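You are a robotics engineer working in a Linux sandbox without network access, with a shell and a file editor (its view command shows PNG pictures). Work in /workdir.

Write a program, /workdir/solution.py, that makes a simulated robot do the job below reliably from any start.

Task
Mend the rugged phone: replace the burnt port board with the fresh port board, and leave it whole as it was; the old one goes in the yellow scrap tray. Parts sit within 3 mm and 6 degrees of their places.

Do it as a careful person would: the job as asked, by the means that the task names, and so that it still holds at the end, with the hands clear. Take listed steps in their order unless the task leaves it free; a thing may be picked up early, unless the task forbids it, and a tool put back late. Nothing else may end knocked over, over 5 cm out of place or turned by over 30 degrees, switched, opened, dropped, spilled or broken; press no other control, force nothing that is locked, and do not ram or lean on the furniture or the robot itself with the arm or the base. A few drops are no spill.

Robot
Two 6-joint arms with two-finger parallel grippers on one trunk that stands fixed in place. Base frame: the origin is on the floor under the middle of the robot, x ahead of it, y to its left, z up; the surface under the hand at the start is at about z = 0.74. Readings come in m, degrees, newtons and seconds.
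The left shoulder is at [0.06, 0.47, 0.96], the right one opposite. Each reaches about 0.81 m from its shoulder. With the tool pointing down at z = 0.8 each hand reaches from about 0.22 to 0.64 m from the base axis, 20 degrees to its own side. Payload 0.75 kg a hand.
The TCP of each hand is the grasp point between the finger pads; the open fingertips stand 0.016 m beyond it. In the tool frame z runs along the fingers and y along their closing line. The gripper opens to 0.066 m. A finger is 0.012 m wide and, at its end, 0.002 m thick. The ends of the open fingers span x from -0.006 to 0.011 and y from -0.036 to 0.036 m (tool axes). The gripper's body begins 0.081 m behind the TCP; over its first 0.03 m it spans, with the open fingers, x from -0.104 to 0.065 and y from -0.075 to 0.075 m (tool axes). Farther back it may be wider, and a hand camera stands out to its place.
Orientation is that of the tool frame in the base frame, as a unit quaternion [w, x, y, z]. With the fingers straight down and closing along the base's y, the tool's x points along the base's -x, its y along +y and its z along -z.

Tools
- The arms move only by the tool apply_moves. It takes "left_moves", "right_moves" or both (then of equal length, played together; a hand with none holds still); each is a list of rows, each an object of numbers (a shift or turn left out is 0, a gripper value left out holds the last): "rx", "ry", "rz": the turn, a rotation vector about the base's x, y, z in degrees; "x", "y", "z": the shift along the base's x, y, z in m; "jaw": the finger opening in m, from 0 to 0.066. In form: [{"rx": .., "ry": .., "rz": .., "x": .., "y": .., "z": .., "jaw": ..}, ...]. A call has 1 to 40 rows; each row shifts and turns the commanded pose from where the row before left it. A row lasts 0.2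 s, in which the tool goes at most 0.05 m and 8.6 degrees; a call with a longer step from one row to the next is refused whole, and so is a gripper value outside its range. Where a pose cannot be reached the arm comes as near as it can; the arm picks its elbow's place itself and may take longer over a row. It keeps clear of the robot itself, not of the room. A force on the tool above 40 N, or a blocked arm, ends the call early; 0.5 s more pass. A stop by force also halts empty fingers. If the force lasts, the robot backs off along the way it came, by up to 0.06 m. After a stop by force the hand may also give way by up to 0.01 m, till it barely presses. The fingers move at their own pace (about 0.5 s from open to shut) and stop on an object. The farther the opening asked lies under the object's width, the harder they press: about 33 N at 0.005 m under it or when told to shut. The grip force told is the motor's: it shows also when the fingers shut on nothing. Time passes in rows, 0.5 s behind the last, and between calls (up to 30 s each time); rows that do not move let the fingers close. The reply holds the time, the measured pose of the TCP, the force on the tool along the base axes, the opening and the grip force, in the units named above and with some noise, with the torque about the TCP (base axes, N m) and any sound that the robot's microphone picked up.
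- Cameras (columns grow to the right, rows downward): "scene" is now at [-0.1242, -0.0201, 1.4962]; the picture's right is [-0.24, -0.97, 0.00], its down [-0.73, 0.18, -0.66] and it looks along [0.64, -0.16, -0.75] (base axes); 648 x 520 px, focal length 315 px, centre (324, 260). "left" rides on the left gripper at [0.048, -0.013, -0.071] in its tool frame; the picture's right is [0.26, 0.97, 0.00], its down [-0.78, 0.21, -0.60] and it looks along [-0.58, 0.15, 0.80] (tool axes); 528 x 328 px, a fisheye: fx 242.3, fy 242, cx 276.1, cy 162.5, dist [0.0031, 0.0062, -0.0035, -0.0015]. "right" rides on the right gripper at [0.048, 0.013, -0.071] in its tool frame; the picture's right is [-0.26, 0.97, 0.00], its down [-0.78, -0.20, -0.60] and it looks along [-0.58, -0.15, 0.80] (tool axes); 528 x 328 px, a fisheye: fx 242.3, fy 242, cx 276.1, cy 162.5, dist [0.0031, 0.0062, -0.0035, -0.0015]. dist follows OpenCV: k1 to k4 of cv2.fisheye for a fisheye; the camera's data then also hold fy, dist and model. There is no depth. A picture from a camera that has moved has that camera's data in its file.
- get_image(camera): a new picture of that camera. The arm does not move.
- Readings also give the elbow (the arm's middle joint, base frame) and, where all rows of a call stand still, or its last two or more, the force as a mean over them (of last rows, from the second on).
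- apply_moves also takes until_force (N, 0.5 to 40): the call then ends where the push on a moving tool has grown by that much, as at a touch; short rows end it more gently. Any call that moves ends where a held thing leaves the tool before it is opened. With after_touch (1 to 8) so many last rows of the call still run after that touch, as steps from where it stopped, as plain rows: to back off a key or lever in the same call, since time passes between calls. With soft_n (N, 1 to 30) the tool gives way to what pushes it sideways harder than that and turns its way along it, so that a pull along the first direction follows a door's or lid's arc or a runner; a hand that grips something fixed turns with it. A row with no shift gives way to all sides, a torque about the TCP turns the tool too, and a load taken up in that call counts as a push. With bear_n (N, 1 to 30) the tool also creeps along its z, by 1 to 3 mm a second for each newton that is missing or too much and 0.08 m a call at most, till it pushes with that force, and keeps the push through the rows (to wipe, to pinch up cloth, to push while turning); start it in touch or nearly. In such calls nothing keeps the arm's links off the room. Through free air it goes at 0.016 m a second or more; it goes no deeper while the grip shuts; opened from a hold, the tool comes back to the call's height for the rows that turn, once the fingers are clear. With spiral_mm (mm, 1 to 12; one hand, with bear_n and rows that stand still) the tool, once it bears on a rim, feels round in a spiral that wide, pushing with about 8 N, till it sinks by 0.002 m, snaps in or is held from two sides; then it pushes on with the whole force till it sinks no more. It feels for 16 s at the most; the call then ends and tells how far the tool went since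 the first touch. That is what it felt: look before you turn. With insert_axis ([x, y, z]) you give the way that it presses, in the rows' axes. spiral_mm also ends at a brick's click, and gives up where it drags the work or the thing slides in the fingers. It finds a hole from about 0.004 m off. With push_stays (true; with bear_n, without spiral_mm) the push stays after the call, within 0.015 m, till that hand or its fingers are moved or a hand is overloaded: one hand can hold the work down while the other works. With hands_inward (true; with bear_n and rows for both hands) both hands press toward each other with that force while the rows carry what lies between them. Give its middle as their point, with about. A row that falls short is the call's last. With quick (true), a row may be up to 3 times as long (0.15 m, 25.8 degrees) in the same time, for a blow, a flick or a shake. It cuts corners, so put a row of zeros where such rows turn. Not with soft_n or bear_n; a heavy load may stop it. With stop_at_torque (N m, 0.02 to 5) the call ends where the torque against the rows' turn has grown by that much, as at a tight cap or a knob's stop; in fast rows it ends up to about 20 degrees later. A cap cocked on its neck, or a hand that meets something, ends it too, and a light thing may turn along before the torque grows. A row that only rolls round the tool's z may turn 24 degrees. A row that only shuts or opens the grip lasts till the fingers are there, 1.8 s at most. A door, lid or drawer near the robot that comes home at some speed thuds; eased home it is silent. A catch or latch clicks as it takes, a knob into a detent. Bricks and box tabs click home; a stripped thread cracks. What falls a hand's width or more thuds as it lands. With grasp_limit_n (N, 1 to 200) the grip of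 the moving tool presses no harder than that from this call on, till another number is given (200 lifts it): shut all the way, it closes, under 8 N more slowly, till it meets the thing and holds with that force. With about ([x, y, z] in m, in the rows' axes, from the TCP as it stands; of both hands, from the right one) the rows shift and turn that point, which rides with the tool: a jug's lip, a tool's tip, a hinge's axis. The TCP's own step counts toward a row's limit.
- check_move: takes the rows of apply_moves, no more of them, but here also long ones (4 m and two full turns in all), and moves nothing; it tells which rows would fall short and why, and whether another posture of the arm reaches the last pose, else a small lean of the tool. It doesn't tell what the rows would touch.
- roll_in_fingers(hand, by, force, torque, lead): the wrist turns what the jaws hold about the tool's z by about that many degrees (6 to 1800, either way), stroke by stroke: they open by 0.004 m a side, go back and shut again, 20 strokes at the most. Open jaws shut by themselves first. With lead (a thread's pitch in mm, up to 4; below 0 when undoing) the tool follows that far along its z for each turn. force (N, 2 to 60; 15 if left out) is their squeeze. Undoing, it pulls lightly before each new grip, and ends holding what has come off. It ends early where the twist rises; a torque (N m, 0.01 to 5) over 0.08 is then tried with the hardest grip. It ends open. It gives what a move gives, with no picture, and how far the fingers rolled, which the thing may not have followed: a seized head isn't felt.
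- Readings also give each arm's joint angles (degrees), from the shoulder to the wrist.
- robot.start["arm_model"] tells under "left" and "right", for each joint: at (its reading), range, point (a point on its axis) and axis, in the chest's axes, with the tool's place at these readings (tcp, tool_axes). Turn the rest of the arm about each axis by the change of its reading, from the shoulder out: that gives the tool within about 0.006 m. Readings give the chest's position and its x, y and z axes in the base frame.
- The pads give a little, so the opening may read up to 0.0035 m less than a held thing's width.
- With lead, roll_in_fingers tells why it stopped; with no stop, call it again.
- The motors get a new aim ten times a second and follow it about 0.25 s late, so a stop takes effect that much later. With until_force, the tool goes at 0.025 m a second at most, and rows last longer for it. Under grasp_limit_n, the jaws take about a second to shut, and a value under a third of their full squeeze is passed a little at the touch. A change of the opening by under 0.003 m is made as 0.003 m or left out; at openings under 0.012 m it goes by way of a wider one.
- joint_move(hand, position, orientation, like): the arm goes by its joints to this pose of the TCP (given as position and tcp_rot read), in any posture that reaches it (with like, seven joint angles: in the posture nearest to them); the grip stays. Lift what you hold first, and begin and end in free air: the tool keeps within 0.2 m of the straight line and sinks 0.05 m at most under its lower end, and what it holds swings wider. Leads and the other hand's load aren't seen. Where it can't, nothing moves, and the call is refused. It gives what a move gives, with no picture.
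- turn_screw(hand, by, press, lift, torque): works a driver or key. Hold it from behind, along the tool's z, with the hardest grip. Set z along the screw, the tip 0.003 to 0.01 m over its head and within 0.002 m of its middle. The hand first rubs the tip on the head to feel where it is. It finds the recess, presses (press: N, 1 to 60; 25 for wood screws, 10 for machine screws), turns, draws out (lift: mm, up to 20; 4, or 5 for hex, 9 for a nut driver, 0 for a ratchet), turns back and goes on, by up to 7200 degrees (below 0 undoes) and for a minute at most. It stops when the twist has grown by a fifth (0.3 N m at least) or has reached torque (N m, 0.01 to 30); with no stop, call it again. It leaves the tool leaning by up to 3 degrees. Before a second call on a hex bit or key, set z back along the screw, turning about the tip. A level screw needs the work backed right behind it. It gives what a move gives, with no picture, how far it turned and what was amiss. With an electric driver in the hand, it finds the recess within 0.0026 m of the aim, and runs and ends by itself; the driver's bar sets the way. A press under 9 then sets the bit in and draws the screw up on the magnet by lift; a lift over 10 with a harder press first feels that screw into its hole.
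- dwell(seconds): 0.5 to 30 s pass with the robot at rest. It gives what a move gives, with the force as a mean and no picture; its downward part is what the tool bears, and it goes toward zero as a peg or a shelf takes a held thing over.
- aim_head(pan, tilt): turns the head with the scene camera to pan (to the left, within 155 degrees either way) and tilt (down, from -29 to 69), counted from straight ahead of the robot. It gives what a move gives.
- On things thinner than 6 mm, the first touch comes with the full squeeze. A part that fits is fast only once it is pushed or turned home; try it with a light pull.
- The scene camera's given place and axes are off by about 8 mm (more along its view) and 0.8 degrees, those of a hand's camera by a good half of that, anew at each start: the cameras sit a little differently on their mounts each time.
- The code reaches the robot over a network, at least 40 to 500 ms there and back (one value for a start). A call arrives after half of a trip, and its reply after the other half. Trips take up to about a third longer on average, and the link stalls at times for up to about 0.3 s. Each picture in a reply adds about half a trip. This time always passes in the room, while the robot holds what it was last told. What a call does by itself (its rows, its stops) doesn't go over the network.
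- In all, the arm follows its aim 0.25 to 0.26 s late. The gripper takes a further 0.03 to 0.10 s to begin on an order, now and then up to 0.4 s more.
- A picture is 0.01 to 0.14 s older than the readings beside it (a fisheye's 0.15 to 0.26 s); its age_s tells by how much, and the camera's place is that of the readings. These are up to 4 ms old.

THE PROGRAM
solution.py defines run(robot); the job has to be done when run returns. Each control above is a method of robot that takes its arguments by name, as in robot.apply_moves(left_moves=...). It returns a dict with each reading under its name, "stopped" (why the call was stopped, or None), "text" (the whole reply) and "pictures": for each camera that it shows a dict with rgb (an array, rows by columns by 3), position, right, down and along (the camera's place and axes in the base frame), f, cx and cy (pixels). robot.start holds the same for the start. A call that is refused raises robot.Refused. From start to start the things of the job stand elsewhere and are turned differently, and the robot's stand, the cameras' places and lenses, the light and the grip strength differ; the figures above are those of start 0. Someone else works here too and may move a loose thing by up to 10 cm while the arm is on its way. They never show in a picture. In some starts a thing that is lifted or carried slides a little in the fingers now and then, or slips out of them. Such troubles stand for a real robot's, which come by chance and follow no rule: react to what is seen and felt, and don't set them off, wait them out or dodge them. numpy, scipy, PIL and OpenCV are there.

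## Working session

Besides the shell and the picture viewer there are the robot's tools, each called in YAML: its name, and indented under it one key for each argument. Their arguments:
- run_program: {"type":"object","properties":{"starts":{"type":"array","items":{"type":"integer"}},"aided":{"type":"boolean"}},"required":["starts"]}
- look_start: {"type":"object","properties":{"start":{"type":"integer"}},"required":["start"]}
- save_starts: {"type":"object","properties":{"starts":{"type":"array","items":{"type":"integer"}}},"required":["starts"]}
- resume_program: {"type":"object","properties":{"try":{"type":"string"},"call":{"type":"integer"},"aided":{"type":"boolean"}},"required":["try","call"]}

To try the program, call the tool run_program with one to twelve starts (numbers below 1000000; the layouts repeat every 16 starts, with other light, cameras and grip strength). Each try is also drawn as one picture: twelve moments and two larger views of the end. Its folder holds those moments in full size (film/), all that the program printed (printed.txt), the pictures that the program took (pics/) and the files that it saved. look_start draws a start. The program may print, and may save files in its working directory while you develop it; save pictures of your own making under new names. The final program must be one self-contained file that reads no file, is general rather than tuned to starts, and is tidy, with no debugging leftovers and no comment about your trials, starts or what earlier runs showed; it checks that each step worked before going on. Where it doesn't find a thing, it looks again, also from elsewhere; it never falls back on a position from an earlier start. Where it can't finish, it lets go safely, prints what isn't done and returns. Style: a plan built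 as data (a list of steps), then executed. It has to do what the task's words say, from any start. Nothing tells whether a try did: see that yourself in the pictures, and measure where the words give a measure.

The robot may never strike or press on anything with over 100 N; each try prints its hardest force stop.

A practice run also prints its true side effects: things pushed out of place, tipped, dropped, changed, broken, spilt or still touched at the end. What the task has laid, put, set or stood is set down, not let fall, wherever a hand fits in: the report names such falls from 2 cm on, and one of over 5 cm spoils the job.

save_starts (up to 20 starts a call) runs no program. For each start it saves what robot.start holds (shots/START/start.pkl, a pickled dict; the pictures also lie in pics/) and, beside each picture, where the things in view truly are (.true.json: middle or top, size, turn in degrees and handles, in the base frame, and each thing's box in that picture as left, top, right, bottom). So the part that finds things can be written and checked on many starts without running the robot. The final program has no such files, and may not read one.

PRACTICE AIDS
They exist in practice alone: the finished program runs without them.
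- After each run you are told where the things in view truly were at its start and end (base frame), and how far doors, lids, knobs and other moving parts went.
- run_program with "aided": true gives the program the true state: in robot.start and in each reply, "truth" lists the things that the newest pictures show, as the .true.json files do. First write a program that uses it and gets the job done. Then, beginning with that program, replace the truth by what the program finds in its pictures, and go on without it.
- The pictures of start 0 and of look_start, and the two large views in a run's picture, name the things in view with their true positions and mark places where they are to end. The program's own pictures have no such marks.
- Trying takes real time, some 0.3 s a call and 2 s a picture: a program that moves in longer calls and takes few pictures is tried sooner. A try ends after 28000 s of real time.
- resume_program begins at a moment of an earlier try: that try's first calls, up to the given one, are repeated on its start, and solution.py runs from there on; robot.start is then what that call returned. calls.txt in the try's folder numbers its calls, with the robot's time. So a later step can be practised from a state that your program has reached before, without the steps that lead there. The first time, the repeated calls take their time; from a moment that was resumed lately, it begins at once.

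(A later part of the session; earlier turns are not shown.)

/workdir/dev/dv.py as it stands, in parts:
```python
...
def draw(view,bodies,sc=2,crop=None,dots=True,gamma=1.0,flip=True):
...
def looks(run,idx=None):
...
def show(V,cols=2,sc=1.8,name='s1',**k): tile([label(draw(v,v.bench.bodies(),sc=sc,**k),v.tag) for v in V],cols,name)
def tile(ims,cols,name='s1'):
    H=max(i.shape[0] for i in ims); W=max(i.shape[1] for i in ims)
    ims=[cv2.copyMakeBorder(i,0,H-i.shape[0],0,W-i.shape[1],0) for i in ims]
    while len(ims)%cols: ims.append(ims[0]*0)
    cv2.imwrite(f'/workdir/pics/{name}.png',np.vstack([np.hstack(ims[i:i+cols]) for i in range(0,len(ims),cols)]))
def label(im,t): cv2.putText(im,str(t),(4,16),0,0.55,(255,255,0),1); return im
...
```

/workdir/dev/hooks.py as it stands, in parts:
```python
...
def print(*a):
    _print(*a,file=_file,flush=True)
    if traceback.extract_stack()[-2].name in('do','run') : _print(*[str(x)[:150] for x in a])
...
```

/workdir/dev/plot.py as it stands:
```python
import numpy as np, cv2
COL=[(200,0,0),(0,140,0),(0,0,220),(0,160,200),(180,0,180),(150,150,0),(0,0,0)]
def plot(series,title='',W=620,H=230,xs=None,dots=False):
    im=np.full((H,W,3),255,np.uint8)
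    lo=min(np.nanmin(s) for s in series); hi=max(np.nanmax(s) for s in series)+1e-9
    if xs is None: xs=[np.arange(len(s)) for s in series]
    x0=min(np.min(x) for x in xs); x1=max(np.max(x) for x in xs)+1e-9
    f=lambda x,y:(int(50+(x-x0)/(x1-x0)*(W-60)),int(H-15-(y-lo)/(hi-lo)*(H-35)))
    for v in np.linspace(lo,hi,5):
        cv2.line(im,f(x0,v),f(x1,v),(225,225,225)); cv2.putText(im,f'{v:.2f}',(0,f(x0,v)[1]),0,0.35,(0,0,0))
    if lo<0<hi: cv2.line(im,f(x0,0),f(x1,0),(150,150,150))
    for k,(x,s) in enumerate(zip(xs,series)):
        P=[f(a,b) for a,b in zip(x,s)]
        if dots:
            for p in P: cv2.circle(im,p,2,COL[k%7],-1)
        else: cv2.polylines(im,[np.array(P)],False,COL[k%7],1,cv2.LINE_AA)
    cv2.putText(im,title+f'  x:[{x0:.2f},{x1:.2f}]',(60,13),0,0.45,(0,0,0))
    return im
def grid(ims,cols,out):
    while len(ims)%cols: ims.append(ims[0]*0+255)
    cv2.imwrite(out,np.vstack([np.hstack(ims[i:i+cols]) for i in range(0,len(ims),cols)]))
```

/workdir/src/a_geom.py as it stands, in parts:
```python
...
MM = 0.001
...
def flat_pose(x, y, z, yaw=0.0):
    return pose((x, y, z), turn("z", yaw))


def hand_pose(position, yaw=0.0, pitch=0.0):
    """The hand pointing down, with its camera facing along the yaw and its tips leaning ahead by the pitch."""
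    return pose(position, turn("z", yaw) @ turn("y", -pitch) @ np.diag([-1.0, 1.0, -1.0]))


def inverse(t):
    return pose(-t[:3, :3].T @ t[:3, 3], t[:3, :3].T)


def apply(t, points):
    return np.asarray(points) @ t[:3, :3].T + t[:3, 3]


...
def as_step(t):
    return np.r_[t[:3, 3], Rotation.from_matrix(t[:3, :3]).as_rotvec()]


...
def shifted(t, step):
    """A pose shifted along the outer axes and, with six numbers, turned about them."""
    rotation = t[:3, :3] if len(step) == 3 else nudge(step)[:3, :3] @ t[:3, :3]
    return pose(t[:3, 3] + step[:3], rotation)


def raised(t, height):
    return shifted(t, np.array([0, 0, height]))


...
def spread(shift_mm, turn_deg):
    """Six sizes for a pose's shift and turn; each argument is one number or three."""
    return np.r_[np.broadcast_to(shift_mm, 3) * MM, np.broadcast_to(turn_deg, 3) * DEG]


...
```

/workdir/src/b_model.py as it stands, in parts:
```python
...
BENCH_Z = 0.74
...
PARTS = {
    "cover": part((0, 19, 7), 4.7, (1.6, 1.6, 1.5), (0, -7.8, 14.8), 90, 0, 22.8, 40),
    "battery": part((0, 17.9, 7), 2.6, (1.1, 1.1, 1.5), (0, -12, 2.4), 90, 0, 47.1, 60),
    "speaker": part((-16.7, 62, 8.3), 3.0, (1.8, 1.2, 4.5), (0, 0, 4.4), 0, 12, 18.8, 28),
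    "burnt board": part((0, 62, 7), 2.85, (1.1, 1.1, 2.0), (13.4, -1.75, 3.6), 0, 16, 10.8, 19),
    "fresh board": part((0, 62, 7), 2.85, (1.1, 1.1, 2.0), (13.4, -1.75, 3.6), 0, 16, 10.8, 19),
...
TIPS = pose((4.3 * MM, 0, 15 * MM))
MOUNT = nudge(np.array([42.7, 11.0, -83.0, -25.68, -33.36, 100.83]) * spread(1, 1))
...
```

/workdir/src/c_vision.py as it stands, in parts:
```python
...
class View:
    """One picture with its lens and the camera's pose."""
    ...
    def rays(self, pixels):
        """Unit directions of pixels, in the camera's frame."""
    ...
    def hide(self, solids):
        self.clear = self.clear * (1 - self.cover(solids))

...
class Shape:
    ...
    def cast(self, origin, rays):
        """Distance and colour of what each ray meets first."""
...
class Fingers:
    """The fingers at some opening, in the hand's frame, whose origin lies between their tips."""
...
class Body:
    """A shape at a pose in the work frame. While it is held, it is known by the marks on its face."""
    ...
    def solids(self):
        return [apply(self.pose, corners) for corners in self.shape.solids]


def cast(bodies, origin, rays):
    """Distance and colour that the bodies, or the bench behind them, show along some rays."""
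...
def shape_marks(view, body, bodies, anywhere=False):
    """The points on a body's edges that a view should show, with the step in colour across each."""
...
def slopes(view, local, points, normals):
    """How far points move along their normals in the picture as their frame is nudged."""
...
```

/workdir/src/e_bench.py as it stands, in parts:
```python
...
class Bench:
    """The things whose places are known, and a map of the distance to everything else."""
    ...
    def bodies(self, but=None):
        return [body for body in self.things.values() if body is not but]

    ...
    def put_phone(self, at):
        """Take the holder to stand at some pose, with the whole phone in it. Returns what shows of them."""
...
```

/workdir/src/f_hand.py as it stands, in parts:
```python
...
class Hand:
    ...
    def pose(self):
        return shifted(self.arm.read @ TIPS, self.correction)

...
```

```bash
cd /workdir && cat > /tmp/c.py <<'EOF'
exec(open('dev/dv.py').read())
V=looks('032_start18',[35,36,37,38])
show(V,dots=False,gamma=0.6)
V=looks('032_start20',[76,77,83,84])
show(V,dots=False,gamma=0.6,name='s2')
EOF
python3 /tmp/c.py; awk '/== put the fresh/,/== press the cover/' runs/032_start20/log.txt | cut -c1-260 | grep -v "^ *settle" | head -90
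```

```text
== put the fresh board in (t=227, call 138)
  234 #141 L43 take tips [-153.8  109.6   47.1] dc [-2.8  1.9  1.6 -0.7  1.8  1.3] hold:0.82/210 phon:0.74/455 cove:0.84/248 spea:0.94/84 burn:0.83/69 tray:0.76/169 boar:0.99/82 fres:0.92/114
  237 #143 L44 take tips [-148.9  106.5   12.3] dc [ 1.  -1.3 -0.4  0.  -0.3 -0.5] hold:0.68/177 phon:0.80/417 cove:0.86/204 spea:0.95/84 tray:0.99/83 boar:1.00/67 fres:0.90/109
  239 #145 L45 take tips [-149.4  108.6   13.1] dc [ 0.1  0.2  0.2 -0.  -0.   0.1] hold:0.77/175 phon:0.81/407 cove:0.89/200 spea:0.98/84 burn:0.26/19 tray:0.93/91 boar:1.00/68 fres:0.87/112
  242 #147 L46 take tips [-148.5  108.2    5.9] dc [ 0.1 -0.  -0.3 -0.  -0.1 -0.1] hold:0.73/173 phon:0.80/415 cove:0.86/189 spea:0.96/84 tray:0.96/94 boar:1.00/66 fres:0.90/110
  250 #152 L47 hold tips [-148.6  108.4    6.1] dc [ 0.1  0.1  0.2 -0.   0.   0.1] hold:0.68/82 phon:0.80/366 cove:0.85/185 spea:0.97/72 tray:1.00/94 boar:0.98/63 fres:0.80/85
  253 #154 L48 take tips [-148.4  109.2   22. ] dc [ 0.   0.  -0.4 -0.2  0.   0.1] fres:0.99/368 hold:0.79/90 phon:0.73/335 cove:0.88/223 spea:0.96/71 burn:0.63/41 tray:0.99/92 boar:1.00/61
         held [13.4 -1.8  4.1] at [-161.5  112.6   17.9    0.1   -0.2   -6.7] w 0.0109 [([0.337, -0.024, 0.772], 174.0, 1)]
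  259 #157 L49 put_in tips [14.4 58.6 40.4] dc [-0.4  1.5  0.1  1.9 -0.4  1.1] fres:0.96/368 hold:0.98/88 phon:0.84/728 batt:1.00/27
         held [13.4 -1.8  4.1] at [ 1.  60.4 36.3  1.8 -0.2  1.1] w 0.0109 [([0.5, -0.075, 0.79], -179.0, 2)]
  262 #159 L50 put_in tips [11.8 60.2 15.6] dc [-0.3 -0.5 -0.4 -0.1  0.2 -0. ] fres:0.96/368 hold:1.00/50 phon:0.78/631
         held [13.4 -1.8  4.1] at [-1.6 62.  11.6 -0.1  0.2 -0.1] w 0.0109 [([0.498, -0.073, 0.765], 180.0, 0)]
  268 #164 L51 put_in tips [13.4 60.5 16. ] dc [ 0.2  0.2  0.1  0.1 -0.  -0. ] fres:0.93/368 hold:1.00/42 phon:0.77/634
         held [13.4 -1.8  4.1] at [ 0.  62.4 11.9  0.1  0.   0.1] w 0.0109 [([0.5, -0.073, 0.766], 180.0, 0)]
         RELEASE fresh board [0.02 0.35 4.93 0.13 0.02 0.09]
  277 #169 L52 examine tips [13.1 61.4 46.5] dc [-0.4  0.2 -0.  -0.1  0.   0.3] hold:0.97/125 phon:0.84/893 batt:1.00/28 fres:0.81/108
  280 #171 L53 examine tips [-31.   59.1  46.7] dc [-0.2 -0.7  0.1 -0.4  0.  -0.7] hold:0.78/330 phon:0.83/774 cove:0.98/41 tray:0.97/35 fres:0.84/120
         refit fresh board 0.82/228 [ 0.1 61.7  7.   0.   0.  -0.1] 
         refit_askew fresh board 0.82/228 [ 0.1 61.7  7.   0.   0.  -0.1] [([0.5, -0.074, 0.761], -180.0, 0)]
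== put the speaker back (t=280, call 171)
  286 #174 L54 take tips [-82.4  99.6  45.3] dc [-1.2  1.9  1.  -0.5  0.5  0.4] hold:0.85/165 phon:0.76/429 cove:0.85/265 spea:0.93/92 burn:0.89/66 tray:0.92/119 boar:1.00/20 fres:0.91/100
  289 #176 L55 take tips [-78.4  96.2   1.8] dc [ 0.8 -0.7 -0.6 -0.1 -0.3 -0.5] hold:0.88/129 phon:0.73/430 cove:0.89/188 spea:0.82/84 burn:0.67/30 tray:1.00/17 boar:0.96/27 fres:0.82/89
  292 #178 L56 take tips [-79.6  96.1   1.9] dc [-0.1 -0.4  0.1 -0.1  0.  -0.1] hold:0.90/127 phon:0.73/438 cove:0.91/190 spea:0.85/84 burn:0.80/30 tray:1.00/15 boar:0.93/29 fres:0.81/89
  294 #180 L57 take tips [-80.6  98.8  -6.1] dc [ 0.3  0.6  0.1  0.1 -0.1  0. ] hold:0.84/154 phon:0.70/420 cove:0.93/175 spea:0.74/93 burn:0.82/17 boar:1.00/35 fres:0.71/87
  305 #187 L58 hold tips [-80.4  96.   -5.3] dc [ 0.1  0.3 -0.   0.   0.   0.1] hold:0.93/68 phon:0.69/377 cove:0.96/178 spea:0.85/65 burn:0.89/18 boar:1.00/31 fres:0.72/87
  308 #189 L59 take tips [-80.2  96.5  11.3] dc [-0.1 -0.1 -0.2 -0.1  0.1  0.2] spea:1.00/166 hold:0.96/52 phon:0.76/365 cove:0.87/213 burn:0.87/45 tray:1.00/16 boar:0.96/27 fres:0.83/92
         held [-0.6  0.1  4.7] at [-79.6  96.3   6.6   0.3  -0.1 -15.5] w 0.0187 [([0.419, -0.039, 0.761], 164.0, 0)]
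  314 #192 L60 put_in tips [-16.4  61.8  39.3] dc [-0.1  0.   0.8  1.  -0.3  0.3] spea:1.00/166 hold:0.61/211 phon:0.84/700 cove:1.00/25 fres:0.78/46
         held [-0.6  0.1  4.7] at [-15.7  61.8  34.6   0.9  -0.3   0.4] w 0.0187 [([0.484, -0.074, 0.788], -180.0, 1)]
  317 #194 L61 put_in tips [-18.   61.5  19.7] dc [ 0.3 -0.1 -0.1  0.   0.1 -0.2] spea:1.00/166 hold:0.51/228 phon:0.78/591 cove:1.00/34 fres:0.70/56
         held [-0.6  0.1  4.7] at [-17.4  61.4  15.    0.1   0.1  -0.2] w 0.0187 [([0.482, -0.074, 0.769], 179.0, 0)]
  338 #209 L62 put_in tips [-17.2  61.5  16. ] dc [-0.3 -0.1  0.2 -0.   0.  -0. ] spea:1.00/166 hold:0.51/226 phon:0.77/584 cove:0.97/33 fres:0.72/65
         held [-0.6  0.1  4.7] at [-16.6  61.4  11.3  -0.1  -0.1  -0. ] w 0.0187 [([0.483, -0.074, 0.765], 180.0, 1)]
  341 #211 L63 put_in tips [-17.5  62.1  18.1] dc [-0.  -0.2 -0.  -0.1 -0.   0.1] spea:1.00/166 hold:0.52/227 phon:0.78/587 cove:1.00/32 fres:0.65/66
         held [-0.6  0.1  4.7] at [-16.9  62.   13.4  -0.2   0.    0.2] w 0.0187 [([0.483, -0.073, 0.767], 180.0, 1)]
         RELEASE speaker [-0.24  0.03  5.1  -0.15  0.03  0.16]
  349 #216 L64 examine tips [-16.   64.1  48.9] dc [ 0.1  0.6 -0.1  0.2 -0.1  0.3] hold:0.69/272 phon:0.84/837 cove:1.00/23 spea:0.71/80 fres:0.85/80
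  352 #218 L65 examine tips [-63.1  63.2  48.3] dc [-0.4 -0.5 -0.1 -0.6  0.  -0.6] hold:0.95/371 phon:0.83/587 cove:0.98/103 batt:0.83/23 spea:0.67/86 burn:0.64/36 tray:1.00/67 fres:0.86/70
         refit speaker 0.68/167 [-17.2  62.1   8.2   0.    0.    0.1] 
         refit_askew speaker 0.68/167 [-17.2  62.1   8.2   0.    0.    0.1] [([0.482, -0.073, 0.762], 180.0, 0)]
== put the battery back (t=352, call 218)
  359 #221 L66 take tips [  92.8 -124.9   43. ] dc [ 0.8  5.6  0.6  2.5 -1.3  1.1] hold:0.91/327 phon:0.78/54 batt:0.90/200
  362 #223 L67 take tips [  91.6 -127.3    4.8] dc [-0.2 -0.1 -0.6 -0.1  0.2 -0.4] hold:0.84/238 batt:0.92/206
  368 #227 L68 take tips [  94.5 -126.6    7. ] dc [-0.3 -0.4  0.1 -0.1  0.   0.1] hold:0.86/221 batt:0.92/202
  370 #229 L69 take tips [  92.4 -128.    -8.9] dc [ 0.2 -0.1 -0.1 -0.1 -0.  -0.3] hold:0.80/215 batt:0.94/204
  384 #238 L70 hold tips [  93.8 -126.2   -8.4] dc [ 0.1  0.1 -0.1  0.1  0.   0. ] hold:0.98/49 batt:0.93/184
  387 #240 L71 take tips [  93.7 -126.3    3. ] dc [-0.   0.2  0.4 -0.  -0.   0.2] batt:1.00/394 hold:0.95/64
         held [ -0.1 -12.    1.6] at [  96.7 -114.7    1.4   -0.1   -0.   -14.2] w 0.0471 [([0.594, -0.249, 0.757], 165.0, 0)]
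  393 #243 L72 put_in tips [-2.1  9.  35.6] dc [-1.7  0.6  1.4 -1.   1.1  0. ] batt:1.00/394 hold:0.98/132 phon:0.90/148 cove:0.86/207
         held [ -0.1 -12.    1.6] at [-1.9 21.  33.8 -1.   1.  -0.8] w 0.0471 [([0.498, -0.115, 0.789], 180.0, 2)]
  397 #245 L73 put_in tips [ 0.4  4.9 12.2] dc [ 0.3 -0.6 -0.1  0.  -0.2 -0.4] batt:1.00/394 hold:0.99/135 phon:0.82/315 cove:0.69/118 spea:0.79/34 fres:0.80/54
         held [ -0.1 -12.    1.6] at [ 0.5 16.9 10.6 -0.  -0.2 -0.2] w 0.0471 [([0.5, -0.118, 0.766], 180.0, 0)]
  404 #251 L74 put_in tips [ 0.1  5.6 13.3] dc [-0.  -0.1  0.   0.  -0.  -0. ] batt:1.00/394 hold:0.99/136 phon:0.81/322 cove:0.68/123 spea:0.79/34 fres:0.79/53
         held [ -0.1 -12.    1.6] at [ 0.2 17.6 11.8 -0.  -0.2 -0.1] w 0.0471 [([0.5, -0.118, 0.767], 180.0, 0)]
         RELEASE battery [ 0.18 -0.28  4.75 -0.05 -0.24 -0.15]
  413 #256 L75 examine tips [ 0.9  7.5 49. ] dc [ 0.1  0.1 -0.   0.   0.3  0.5] hold:0.97/183 phon:0.86/473 cove:0.94/224 batt:0.84/199 spea:0.91/57 fres:0.86/78
  416 #258 L76 examine tips [  1.7 -41.2  45.2] dc [ 0.2 -0.1 -0.4  0.2 -0.2 -0.6] hold:0.98/240 phon:0.83/752 cove:0.63/92 batt:0.77/206 spea:0.84/50 burn:0.79/29 tray:0.78/50 fres:0.85/54
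         refit battery 0.81/405 [ 0.2 17.8  7.   0.   0.  -0.3] 
         refit_askew battery 0.81/405 [ 0.2 17.8  7.   0.   0.  -0.3] [([0.5, -0.118, 0.762], 180.0, 0)]
== press the cover home (t=416, call 258)
```

View /workdir/pics/s1.png

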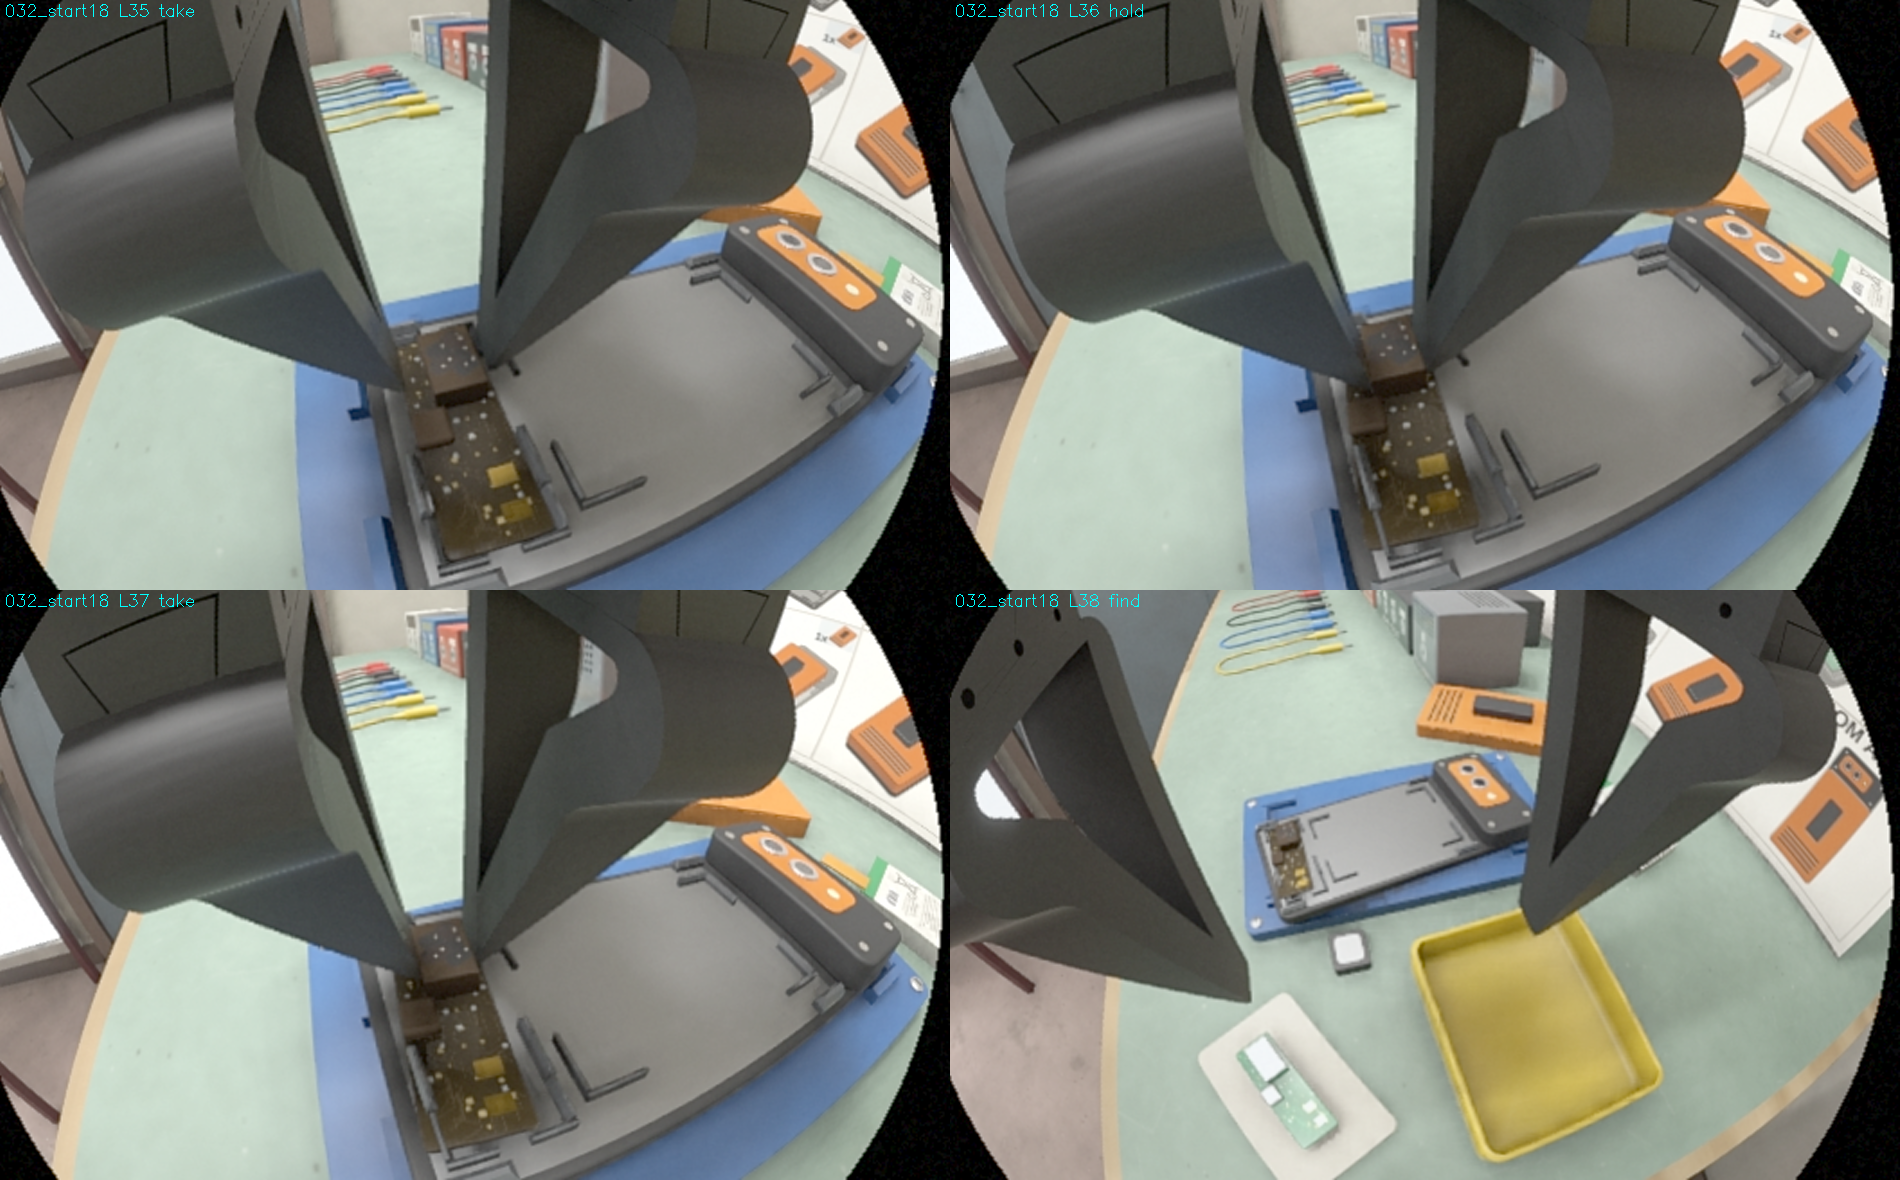

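View /workdir/pics/s2.png

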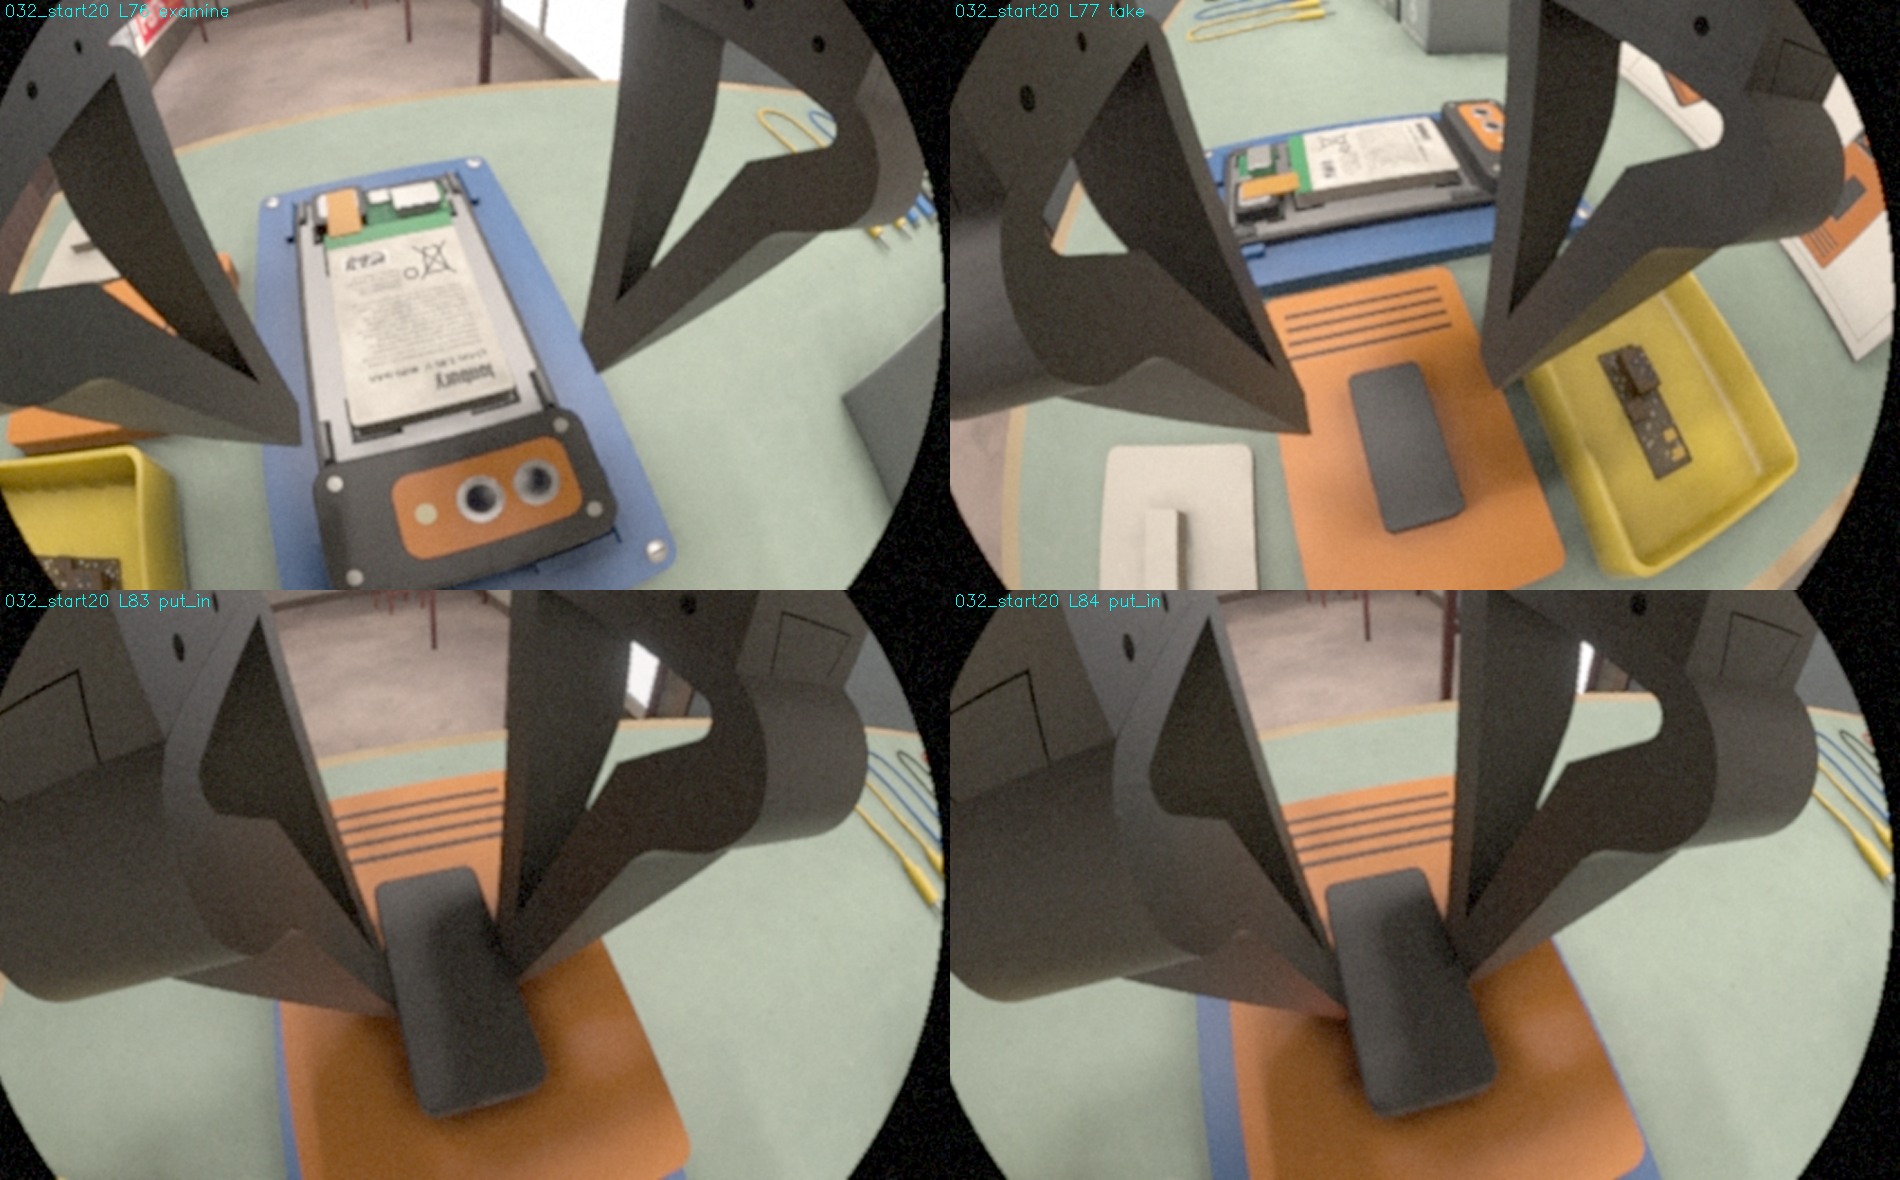

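```bash
cd /workdir && cat > /tmp/c.py <<'EOF'
exec(open('dev/dv.py').read())
V=looks('032_start18',[34,35,36,37])
tile([label(draw(v,[],sc=5,dots=False,gamma=0.55,crop=(200,0,360,170)),v.tag) for v in V],4)
import os
for r in sorted(os.listdir('runs')):
    if r[:3] not in ('030','031','032'): continue
    D=pickle.load(open(f'runs/{r}/looks.pkl','rb'))['looks']; s=''
    for a,b,c in zip(D,D[1:],D[2:]):
        if c['held'] and not b['held']:
            n=c['held']; at=a['things'][n][0]; hand=shifted(b['read']@TIPS,b['correction'])
            e=as_step(inverse(at@PARTS[n].grasp)@hand)/spread(1,1); m=as_step(inverse(at)@b['things'][n][0])/spread(1,1)
            s+=f' {n[:3]} {e[1]:.1f},{e[5]:.1f}|{np.hypot(*m[:2]):.1f},{m[5]:.1f}'
    print(r,s)
EOF
python3 /tmp/c.py
```

```text
030_start16  cov -0.3,0.0|0.5,-0.2 bat -0.8,-0.1|1.0,-0.1 spe 0.0,0.0|1.0,-0.0 bur -0.3,-0.2|0.5,0.3
030_start21  cov -0.1,-0.2|0.2,-0.2 bat 0.4,0.0|0.3,-0.1 spe 0.8,-0.2|0.9,-0.0 bur 0.3,0.0|0.6,-0.2 fre -0.6,0.1|0.6,-0.3 spe 0.4,-0.3|0.7,0.0 bat 0.3,-0.3|0.3,-0.0 cov 0.3,-0.0|0.2,-0.3
031_start16  cov -0.2,0.1|0.5,-0.2 bat -0.3,-0.0|1.7,0.1 spe 0.7,0.2|0.9,-0.0 bur 0.7,-0.1|0.6,0.4 fre -0.7,0.2|0.7,-0.1 spe 0.9,-0.3|0.7,-0.1 bat -0.3,0.1|0.4,0.0 cov 1.3,0.3|1.2,-0.3
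031_start17  cov 0.2,0.0|0.2,-0.1 bat -0.2,-0.1|0.3,-0.0 spe 1.3,-0.2|1.4,-0.1 bur 0.8,-0.1|1.0,0.8 fre 0.7,-0.1|0.6,0.0 spe -0.1,0.1|0.5,0.0 bat -0.1,-0.3|0.2,-0.0 cov -0.2,0.1|0.5,-0.2
031_start18  cov 0.1,-0.1|0.1,0.0 bat -0.3,0.0|0.6,-0.0 spe 0.5,-0.1|0.2,0.1 bur -0.0,0.2|1.2,0.6 fre 0.3,-0.4|0.4,0.2 spe -0.1,0.0|0.3,-0.0
031_start19  cov -0.1,0.1|0.3,-0.1 bat -0.5,0.0|0.8,-0.1 spe 0.4,0.2|0.4,0.1 bur -0.4,0.8|0.5,-0.1 fre 0.6,0.1|0.8,-0.3 spe 0.6,-0.2|0.6,0.0 bat 0.6,-0.0|0.7,-0.1 cov -0.6,0.0|0.9,-0.0
031_start20  cov 0.2,0.0|0.1,-0.0 bat -0.4,0.0|0.8,-0.2 spe 1.3,0.1|1.3,-0.1 bur 0.2,0.3|0.9,0.1 fre 0.3,-0.1|0.5,0.1 spe -0.6,-0.0|0.6,-0.1
031_start22  cov -0.2,0.1|0.5,-0.2 bat 0.6,0.2|0.5,-0.2 spe 0.5,-0.2|0.3,-0.0 bur -0.0,0.0|0.1,-0.6 fre 1.0,-0.1|1.3,-0.4 spe 0.6,-0.2|0.5,-0.2 spe 0.2,0.3|0.4,-0.4 spe 0.1,0.1|2.2,0.2 spe -0.7,0.1|0.8,0.0 bat -0.6,-0.1|0.6,0.0 cov 0.3,0.4|0.5,-0.2
032_start18  cov -0.1,0.1|0.3,-0.2 bat -0.8,-0.0|1.0,-0.1 spe 0.8,0.1|0.6,-0.1 bur 1.7,0.9|2.3,-0.4
032_start19  cov -0.2,0.1|0.5,-0.1 bat -0.3,-0.0|0.9,-0.1 spe 1.4,0.2|1.4,0.1 bur 0.4,0.1|0.3,0.5 fre 0.1,0.1|0.2,-0.0 spe 0.5,0.0|0.8,-0.1 bat 1.0,0.2|1.2,-0.1 cov -0.4,-0.2|0.9,-0.0
032_start20  cov 0.0,0.2|0.0,-0.1 bat 0.3,0.3|0.5,-0.1 spe -0.2,0.1|0.9,0.0 bur -0.1,0.1|0.2,-0.1 fre -0.2,0.4|0.2,0.1 spe -1.3,0.1|1.4,-0.0 bat 0.4,-0.1|0.4,-0.2 cov -0.0,-0.0|0.4,-0.1
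032_start23  cov 0.3,-0.1|0.2,0.0 bat -0.1,0.2|0.3,-0.0 spe 0.0,0.1|0.4,-0.1 bur 0.0,-0.2|0.3,-0.0 fre 0.0,-0.2|0.2,0.1 spe -1.0,0.2|1.5,0.2 bat -0.5,0.2|0.7,-0.2 cov 0.3,-0.1|0.1,0.1
```

View /workdir/pics/s1.png

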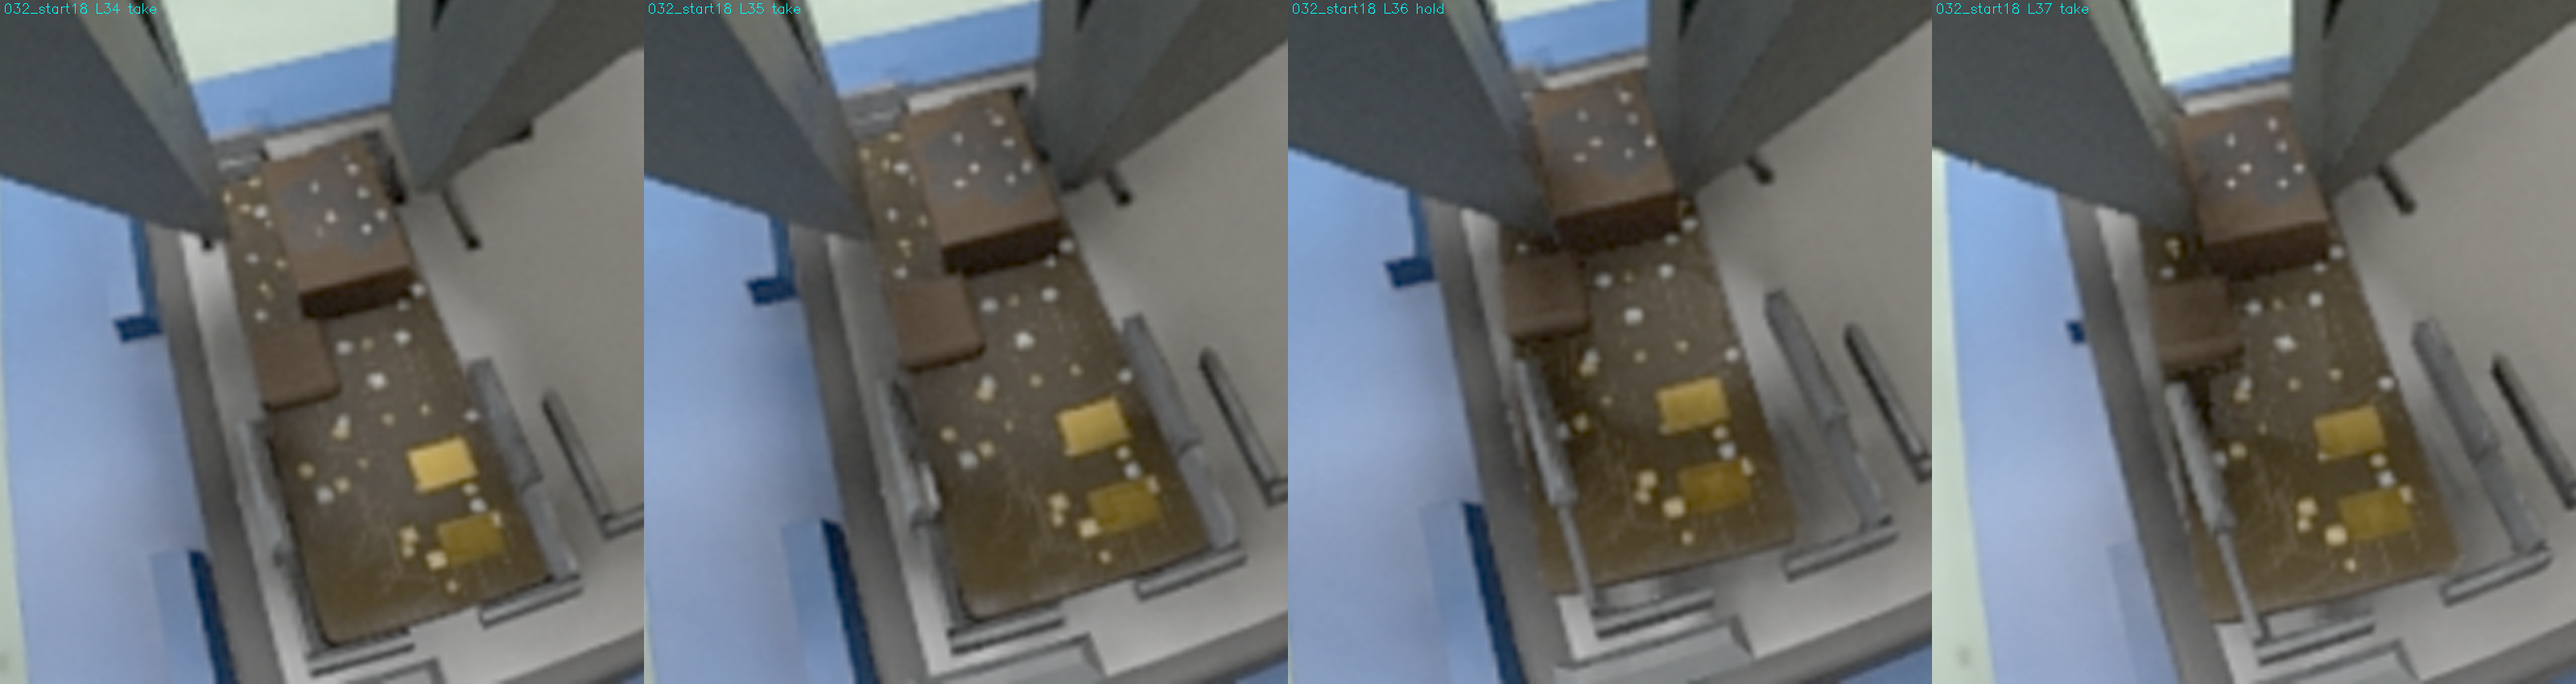

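```bash
cd /workdir && awk '/== press the cover/,0' runs/032_start20/log.txt | cut -c1-200 | grep -v "^ *settle" | tail -42; tail -12 runs/032_start20/calls.txt
```

```text
         SLID [ 0.8 -7.4 17.9] at [ 4.2 16.3 15.9  0.8  0.3 -0.2] w 0.0229 [([0.512, -0.128, 0.781], 178.0, 1)]
  797 #503 L106 put_in tips [ 2.7 11.2 33.5] dc [-0.1  0.   0.1  0.   0.   0. ] cove:0.39/175 phon:0.07/46 tray:1.00/14 boar:0.95/109
         held [ 0.8 -7.4 17.9] at [ 2.  18.6 15.6  0.1 -0.1 -0.1] w 0.0229 [([0.51, -0.125, 0.781], 178.0, 1)]
  821 #518 L107 put_in tips [ 1.8 12.3 33.2] dc [-0.1  0.   0.  -0.  -0.   0. ] cove:0.38/175 phon:0.06/51 tray:1.00/15 boar:0.94/109
         held [ 0.8 -7.4 17.9] at [ 1.1 19.8 15.4  0.3 -0.1 -0. ] w 0.0229 [([0.509, -0.124, 0.78], 178.0, 0)]
  846 #533 L108 put_in tips [ 1.7 12.8 33.1] dc [ 0.1  0.   0.1 -0.   0.  -0. ] cove:0.35/175 phon:0.04/47 tray:0.93/15 boar:0.94/108
         held [ 0.8 -7.4 17.9] at [ 0.9 20.2 15.3  0.2 -0.2  0. ] w 0.0229 [([0.509, -0.124, 0.78], 178.0, 0)]
  870 #548 L109 put_in tips [ 1.6 12.8 33.2] dc [ 0.1 -0.   0.1 -0.  -0.  -0. ] cove:0.33/175 phon:0.04/49 tray:1.00/12 boar:0.94/108
         held [ 0.8 -7.4 17.9] at [ 0.9 20.2 15.4  0.2 -0.3  0. ] w 0.0229 [([0.509, -0.124, 0.78], 178.0, 0)]
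       STOP stopped in row 4 (right hand): the force on the tool passed its limit at 40 N (the readings are from after the stop); the commanded pose is now the measured one
press the cover home: the arm was stopped in row 4 (right hand): the force on the tool passed its limit at 40 N (the readings are from after the stop); the commanded pose is now the measured one
  880 #554 L110 put_in tips [-14.3  11.   32.9] dc [ 0.8 -0.3  0.7 -0.   0.  -0.1] cove:0.66/161 phon:0.06/71 boar:0.96/112
         SLID [ 0.4 -7.4 17.8] at [-15.   18.   14.9  -1.    0.6   1.4] w 0.0229 [([0.491, -0.124, 0.779], 180.0, 2)]
  883 #556 L111 put_in tips [-5.6 16.5 30.5] dc [-0.4  0.1  0.1  0.1  0.   0.1] cove:0.62/173 phon:0.04/45 boar:0.96/90
         SLID [ 0.5 -7.  17.8] at [-6.5 22.5 12.5 -3.   0.8  1. ] w 0.0229 [([0.5, -0.119, 0.776], 179.0, 4)]
  908 #571 L112 put_in tips [-3.4 17.  30.5] dc [ 0.3  0.1 -0.1 -0.1 -0.1 -0.1] cove:0.56/178 phon:0.24/66 boar:0.97/71
         SLID [ 0.6 -7.7 18.2] at [-4.3 23.6 11.9 -3.2  0.6  0.7] w 0.0229 [([0.504, -0.12, 0.776], 179.0, 4)]
  932 #586 L113 put_in tips [-0.7 14.  31. ] dc [ 0.5  0.1 -0.3 -0.1 -0.2 -0.1] cove:0.15/170 phon:0.12/74 boar:0.99/72
         held [ 0.6 -7.7 18.2] at [-1.2 21.6 12.8 -0.1 -0.2  0. ] w 0.0229 [([0.508, -0.123, 0.777], 177.0, 4)]
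  957 #601 L114 put_in tips [-1.  13.3 31.3] dc [ 0.   0.   0.1  0.  -0.1 -0. ] cove:0.46/46 phon:0.12/103 boar:0.89/81
         SLID [  0.7 -10.9  18.2] at [-1.7 22.9 12.3 -3.9 -0.3  0.3] w 0.0229 [([0.508, -0.124, 0.777], 177.0, 4)]
       STOP stopped in row 4 (right hand): the arm was blocked; the commanded pose is now the measured one
press the cover home: the arm was stopped in row 4 (right hand): the arm was blocked; the commanded pose is now the measured one
  972 #610 L115 put_in tips [ 3.6 -9.1 45. ] dc [ 0.2 -1.  -2.3  0.3  0.3 -0.3] cove:0.00/83 hold:0.12/17 phon:0.07/141 batt:0.43/30 boar:0.99/74
         held [  0.7 -10.9  18.2] at [ 2.7  1.8 26.8  0.   1.3 -0.9] w 0.0229 [([0.513, -0.142, 0.799], 177.0, 18)]
  975 #612 L116 put_in tips [ 2.8  4.4 31.1] dc [ 0.7  0.4  0.6  0.  -0.1 -0.2] cove:0.78/45 phon:0.21/63 boar:0.92/61
         SLID [  0.4 -11.   18.4] at [ 2.2 15.4 12.6 -0.2  0.9 -0.3] w 0.0229 [([0.512, -0.129, 0.779], 178.0, 2)]
 1000 #627 L117 put_in tips [ 2.8  4.7 31.1] dc [ 0.1  0.1  0.2 -0.  -0.  -0.1] cove:0.75/44 phon:0.13/67 boar:0.93/61
         SLID [  0.1 -12.1  18.2] at [ 2.6 16.8 12.9 -0.1  0.6 -0.3] w 0.0231 [([0.512, -0.129, 0.779], 178.0, 2)]
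 1024 #642 L118 put_in tips [ 2.1  5.1 31.7] dc [ 0.   0.1 -0.  -0.1 -0.1 -0. ] cove:0.73/44 phon:0.21/63 boar:0.86/72
         SLID [ -0.2 -13.1  18.1] at [ 2.3 18.2 13.7  0.   0.1 -0.1] w 0.0231 [([0.511, -0.129, 0.779], 177.0, 2)]
 1047 #657 L119 put_in tips [ 0.7  5.1 31.6] dc [ 0.   0.2  0.   0.  -0.1  0. ] cove:0.69/45 phon:0.13/68 boar:0.82/77
         held [ -0.2 -13.1  18.1] at [ 1.  18.2 13.5 -0.1 -0.  -0.1] w 0.0231 [([0.51, -0.129, 0.779], 177.0, 2)]
 1066 #672 L120 put_in tips [ 0.5  5.3 31.6] dc [-0.1  0.  -0.  -0.   0.   0. ] cove:0.68/44 phon:0.14/63 boar:0.86/71
         SLID [ -0.2 -14.2  17.9] at [ 0.6 19.6 13.8  0.3  0.5 -0.2] w 0.0231 [([0.509, -0.129, 0.779], 177.0, 2)]
         RELEASE cover [ 0.57  0.57  6.77  0.25  0.52 -0.18]
 1080 #679 L121 examine tips [ 2.5 -5.1 30.3] dc [-1.2 -5.1 -0.8 -0.9  0.1  1. ] hold:0.08/135 phon:0.22/41 cove:0.20/244 tray:0.87/15
 1086 #682 L122 examine tips [  2.4 -40.9  38.8] dc [ 0.1 -0.2  0.1 -0.   0.   0. ] hold:0.04/187 phon:0.10/245 cove:0.24/305 burn:0.48/31 tray:0.61/49
         refit cover 0.23/540 [-4.3 18.7 16.7  0.   0.   8.2] 
         refit_askew cover 0.64/562 [ -6.4  17.6  17.4  -1.6 -18.5   5.9] [([0.468, -0.115, 0.77], -172.0, 14)]
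press the cover home: the cover isn't in its seat
Not done: press the cover home; draw the hand away.
679 1080.6 s get_image
680 1083.4 s apply_moves
681 1085.5 s apply_moves
682 1085.9 s get_image
683 1090.7 s joint_move
684 1092.5 s apply_moves
685 1093.6 s joint_move
686 1095.5 s apply_moves
687 1097.4 s apply_moves
688 1098.7 s apply_moves
689 1100.6 s apply_moves
690 1105.1 s apply_moves
```

```bash
cd /workdir && cat > /tmp/c.py <<'EOF'
exec(open('dev/dv.py').read())
u=looks('032_start20',[84])[0]
ims=[]
for yaw,pitch,width,y,h in ((90,0,22.8,-7.8,6),(0,0,50.8,-7.8,6),(0,0,50.8,-7.8,22),(0,10,50.8,-7.8,6),(0,-10,50.8,-7.8,6),(90,-10,22.8,-25,6)):
    b=Bench(); b.put_phone(flat_pose(0.5,-0.135,BENCH_Z)); c=b.things['cover']; c.pose=raised(c.pose,h*MM)
    hand=c.pose@hand_pose(np.array([0,y,14.8])*MM,yaw,pitch)
    v=View({**u.L['pic'],'rgb':u.rgb*0}); v.pose=hand@MOUNT; v.hide(Body(Fingers(width*MM),hand).solids())
    vv,uu=np.indices(v.clear.shape); px=np.stack([uu,vv],-1)[::2,::2].reshape(-1,2)
    col=cast(b.bodies(),v.pose[:3,3],v.rays(px)@v.pose[:3,:3].T)[1].reshape(164,264,3)
    v.rgb=(cv2.resize(col,(528,328))*v.clear[...,None]).astype(np.uint8)
    clear=v.clear; v.hide(c.solids()); H=np.diag(spread(20,10)**-2.); n=[]
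    for name in ('holder','phone'):
        body=b.things[name]; m=shape_marks(v,body,b.bodies(c)); n.append(len(m.points))
        P=apply(inverse(c.pose)@body.pose,m.points); J=slopes(v,inverse(v.pose)@c.pose,P,m.normals); H+=J.T@J
    print(yaw,pitch,y,h,n,np.sqrt(np.diag(np.linalg.inv(H)))/spread(1,1))
    ims.append(label(draw(v,[],sc=1.2,dots=False),f'{yaw} {pitch} {y} {h}'))
tile(ims,3)
EOF
python3 /tmp/c.py
```

```text
90 0 -7.8 6 [83, 10] [0.273 0.291 0.198 0.311 0.334 0.176]
0 0 -7.8 6 [100, 138] [0.197 0.217 0.093 0.164 0.209 0.138]
0 0 -7.8 22 [97, 154] [0.14  0.345 0.495 0.228 0.236 0.06 ]
0 10 -7.8 6 [63, 223] [0.07  0.215 0.204 0.162 0.194 0.062]
0 -10 -7.8 6 [136, 106] [0.182 0.19  0.099 0.135 0.181 0.125]
90 -10 -25 6 [82, 93] [0.189 0.071 0.285 0.282 0.159 0.141]
```

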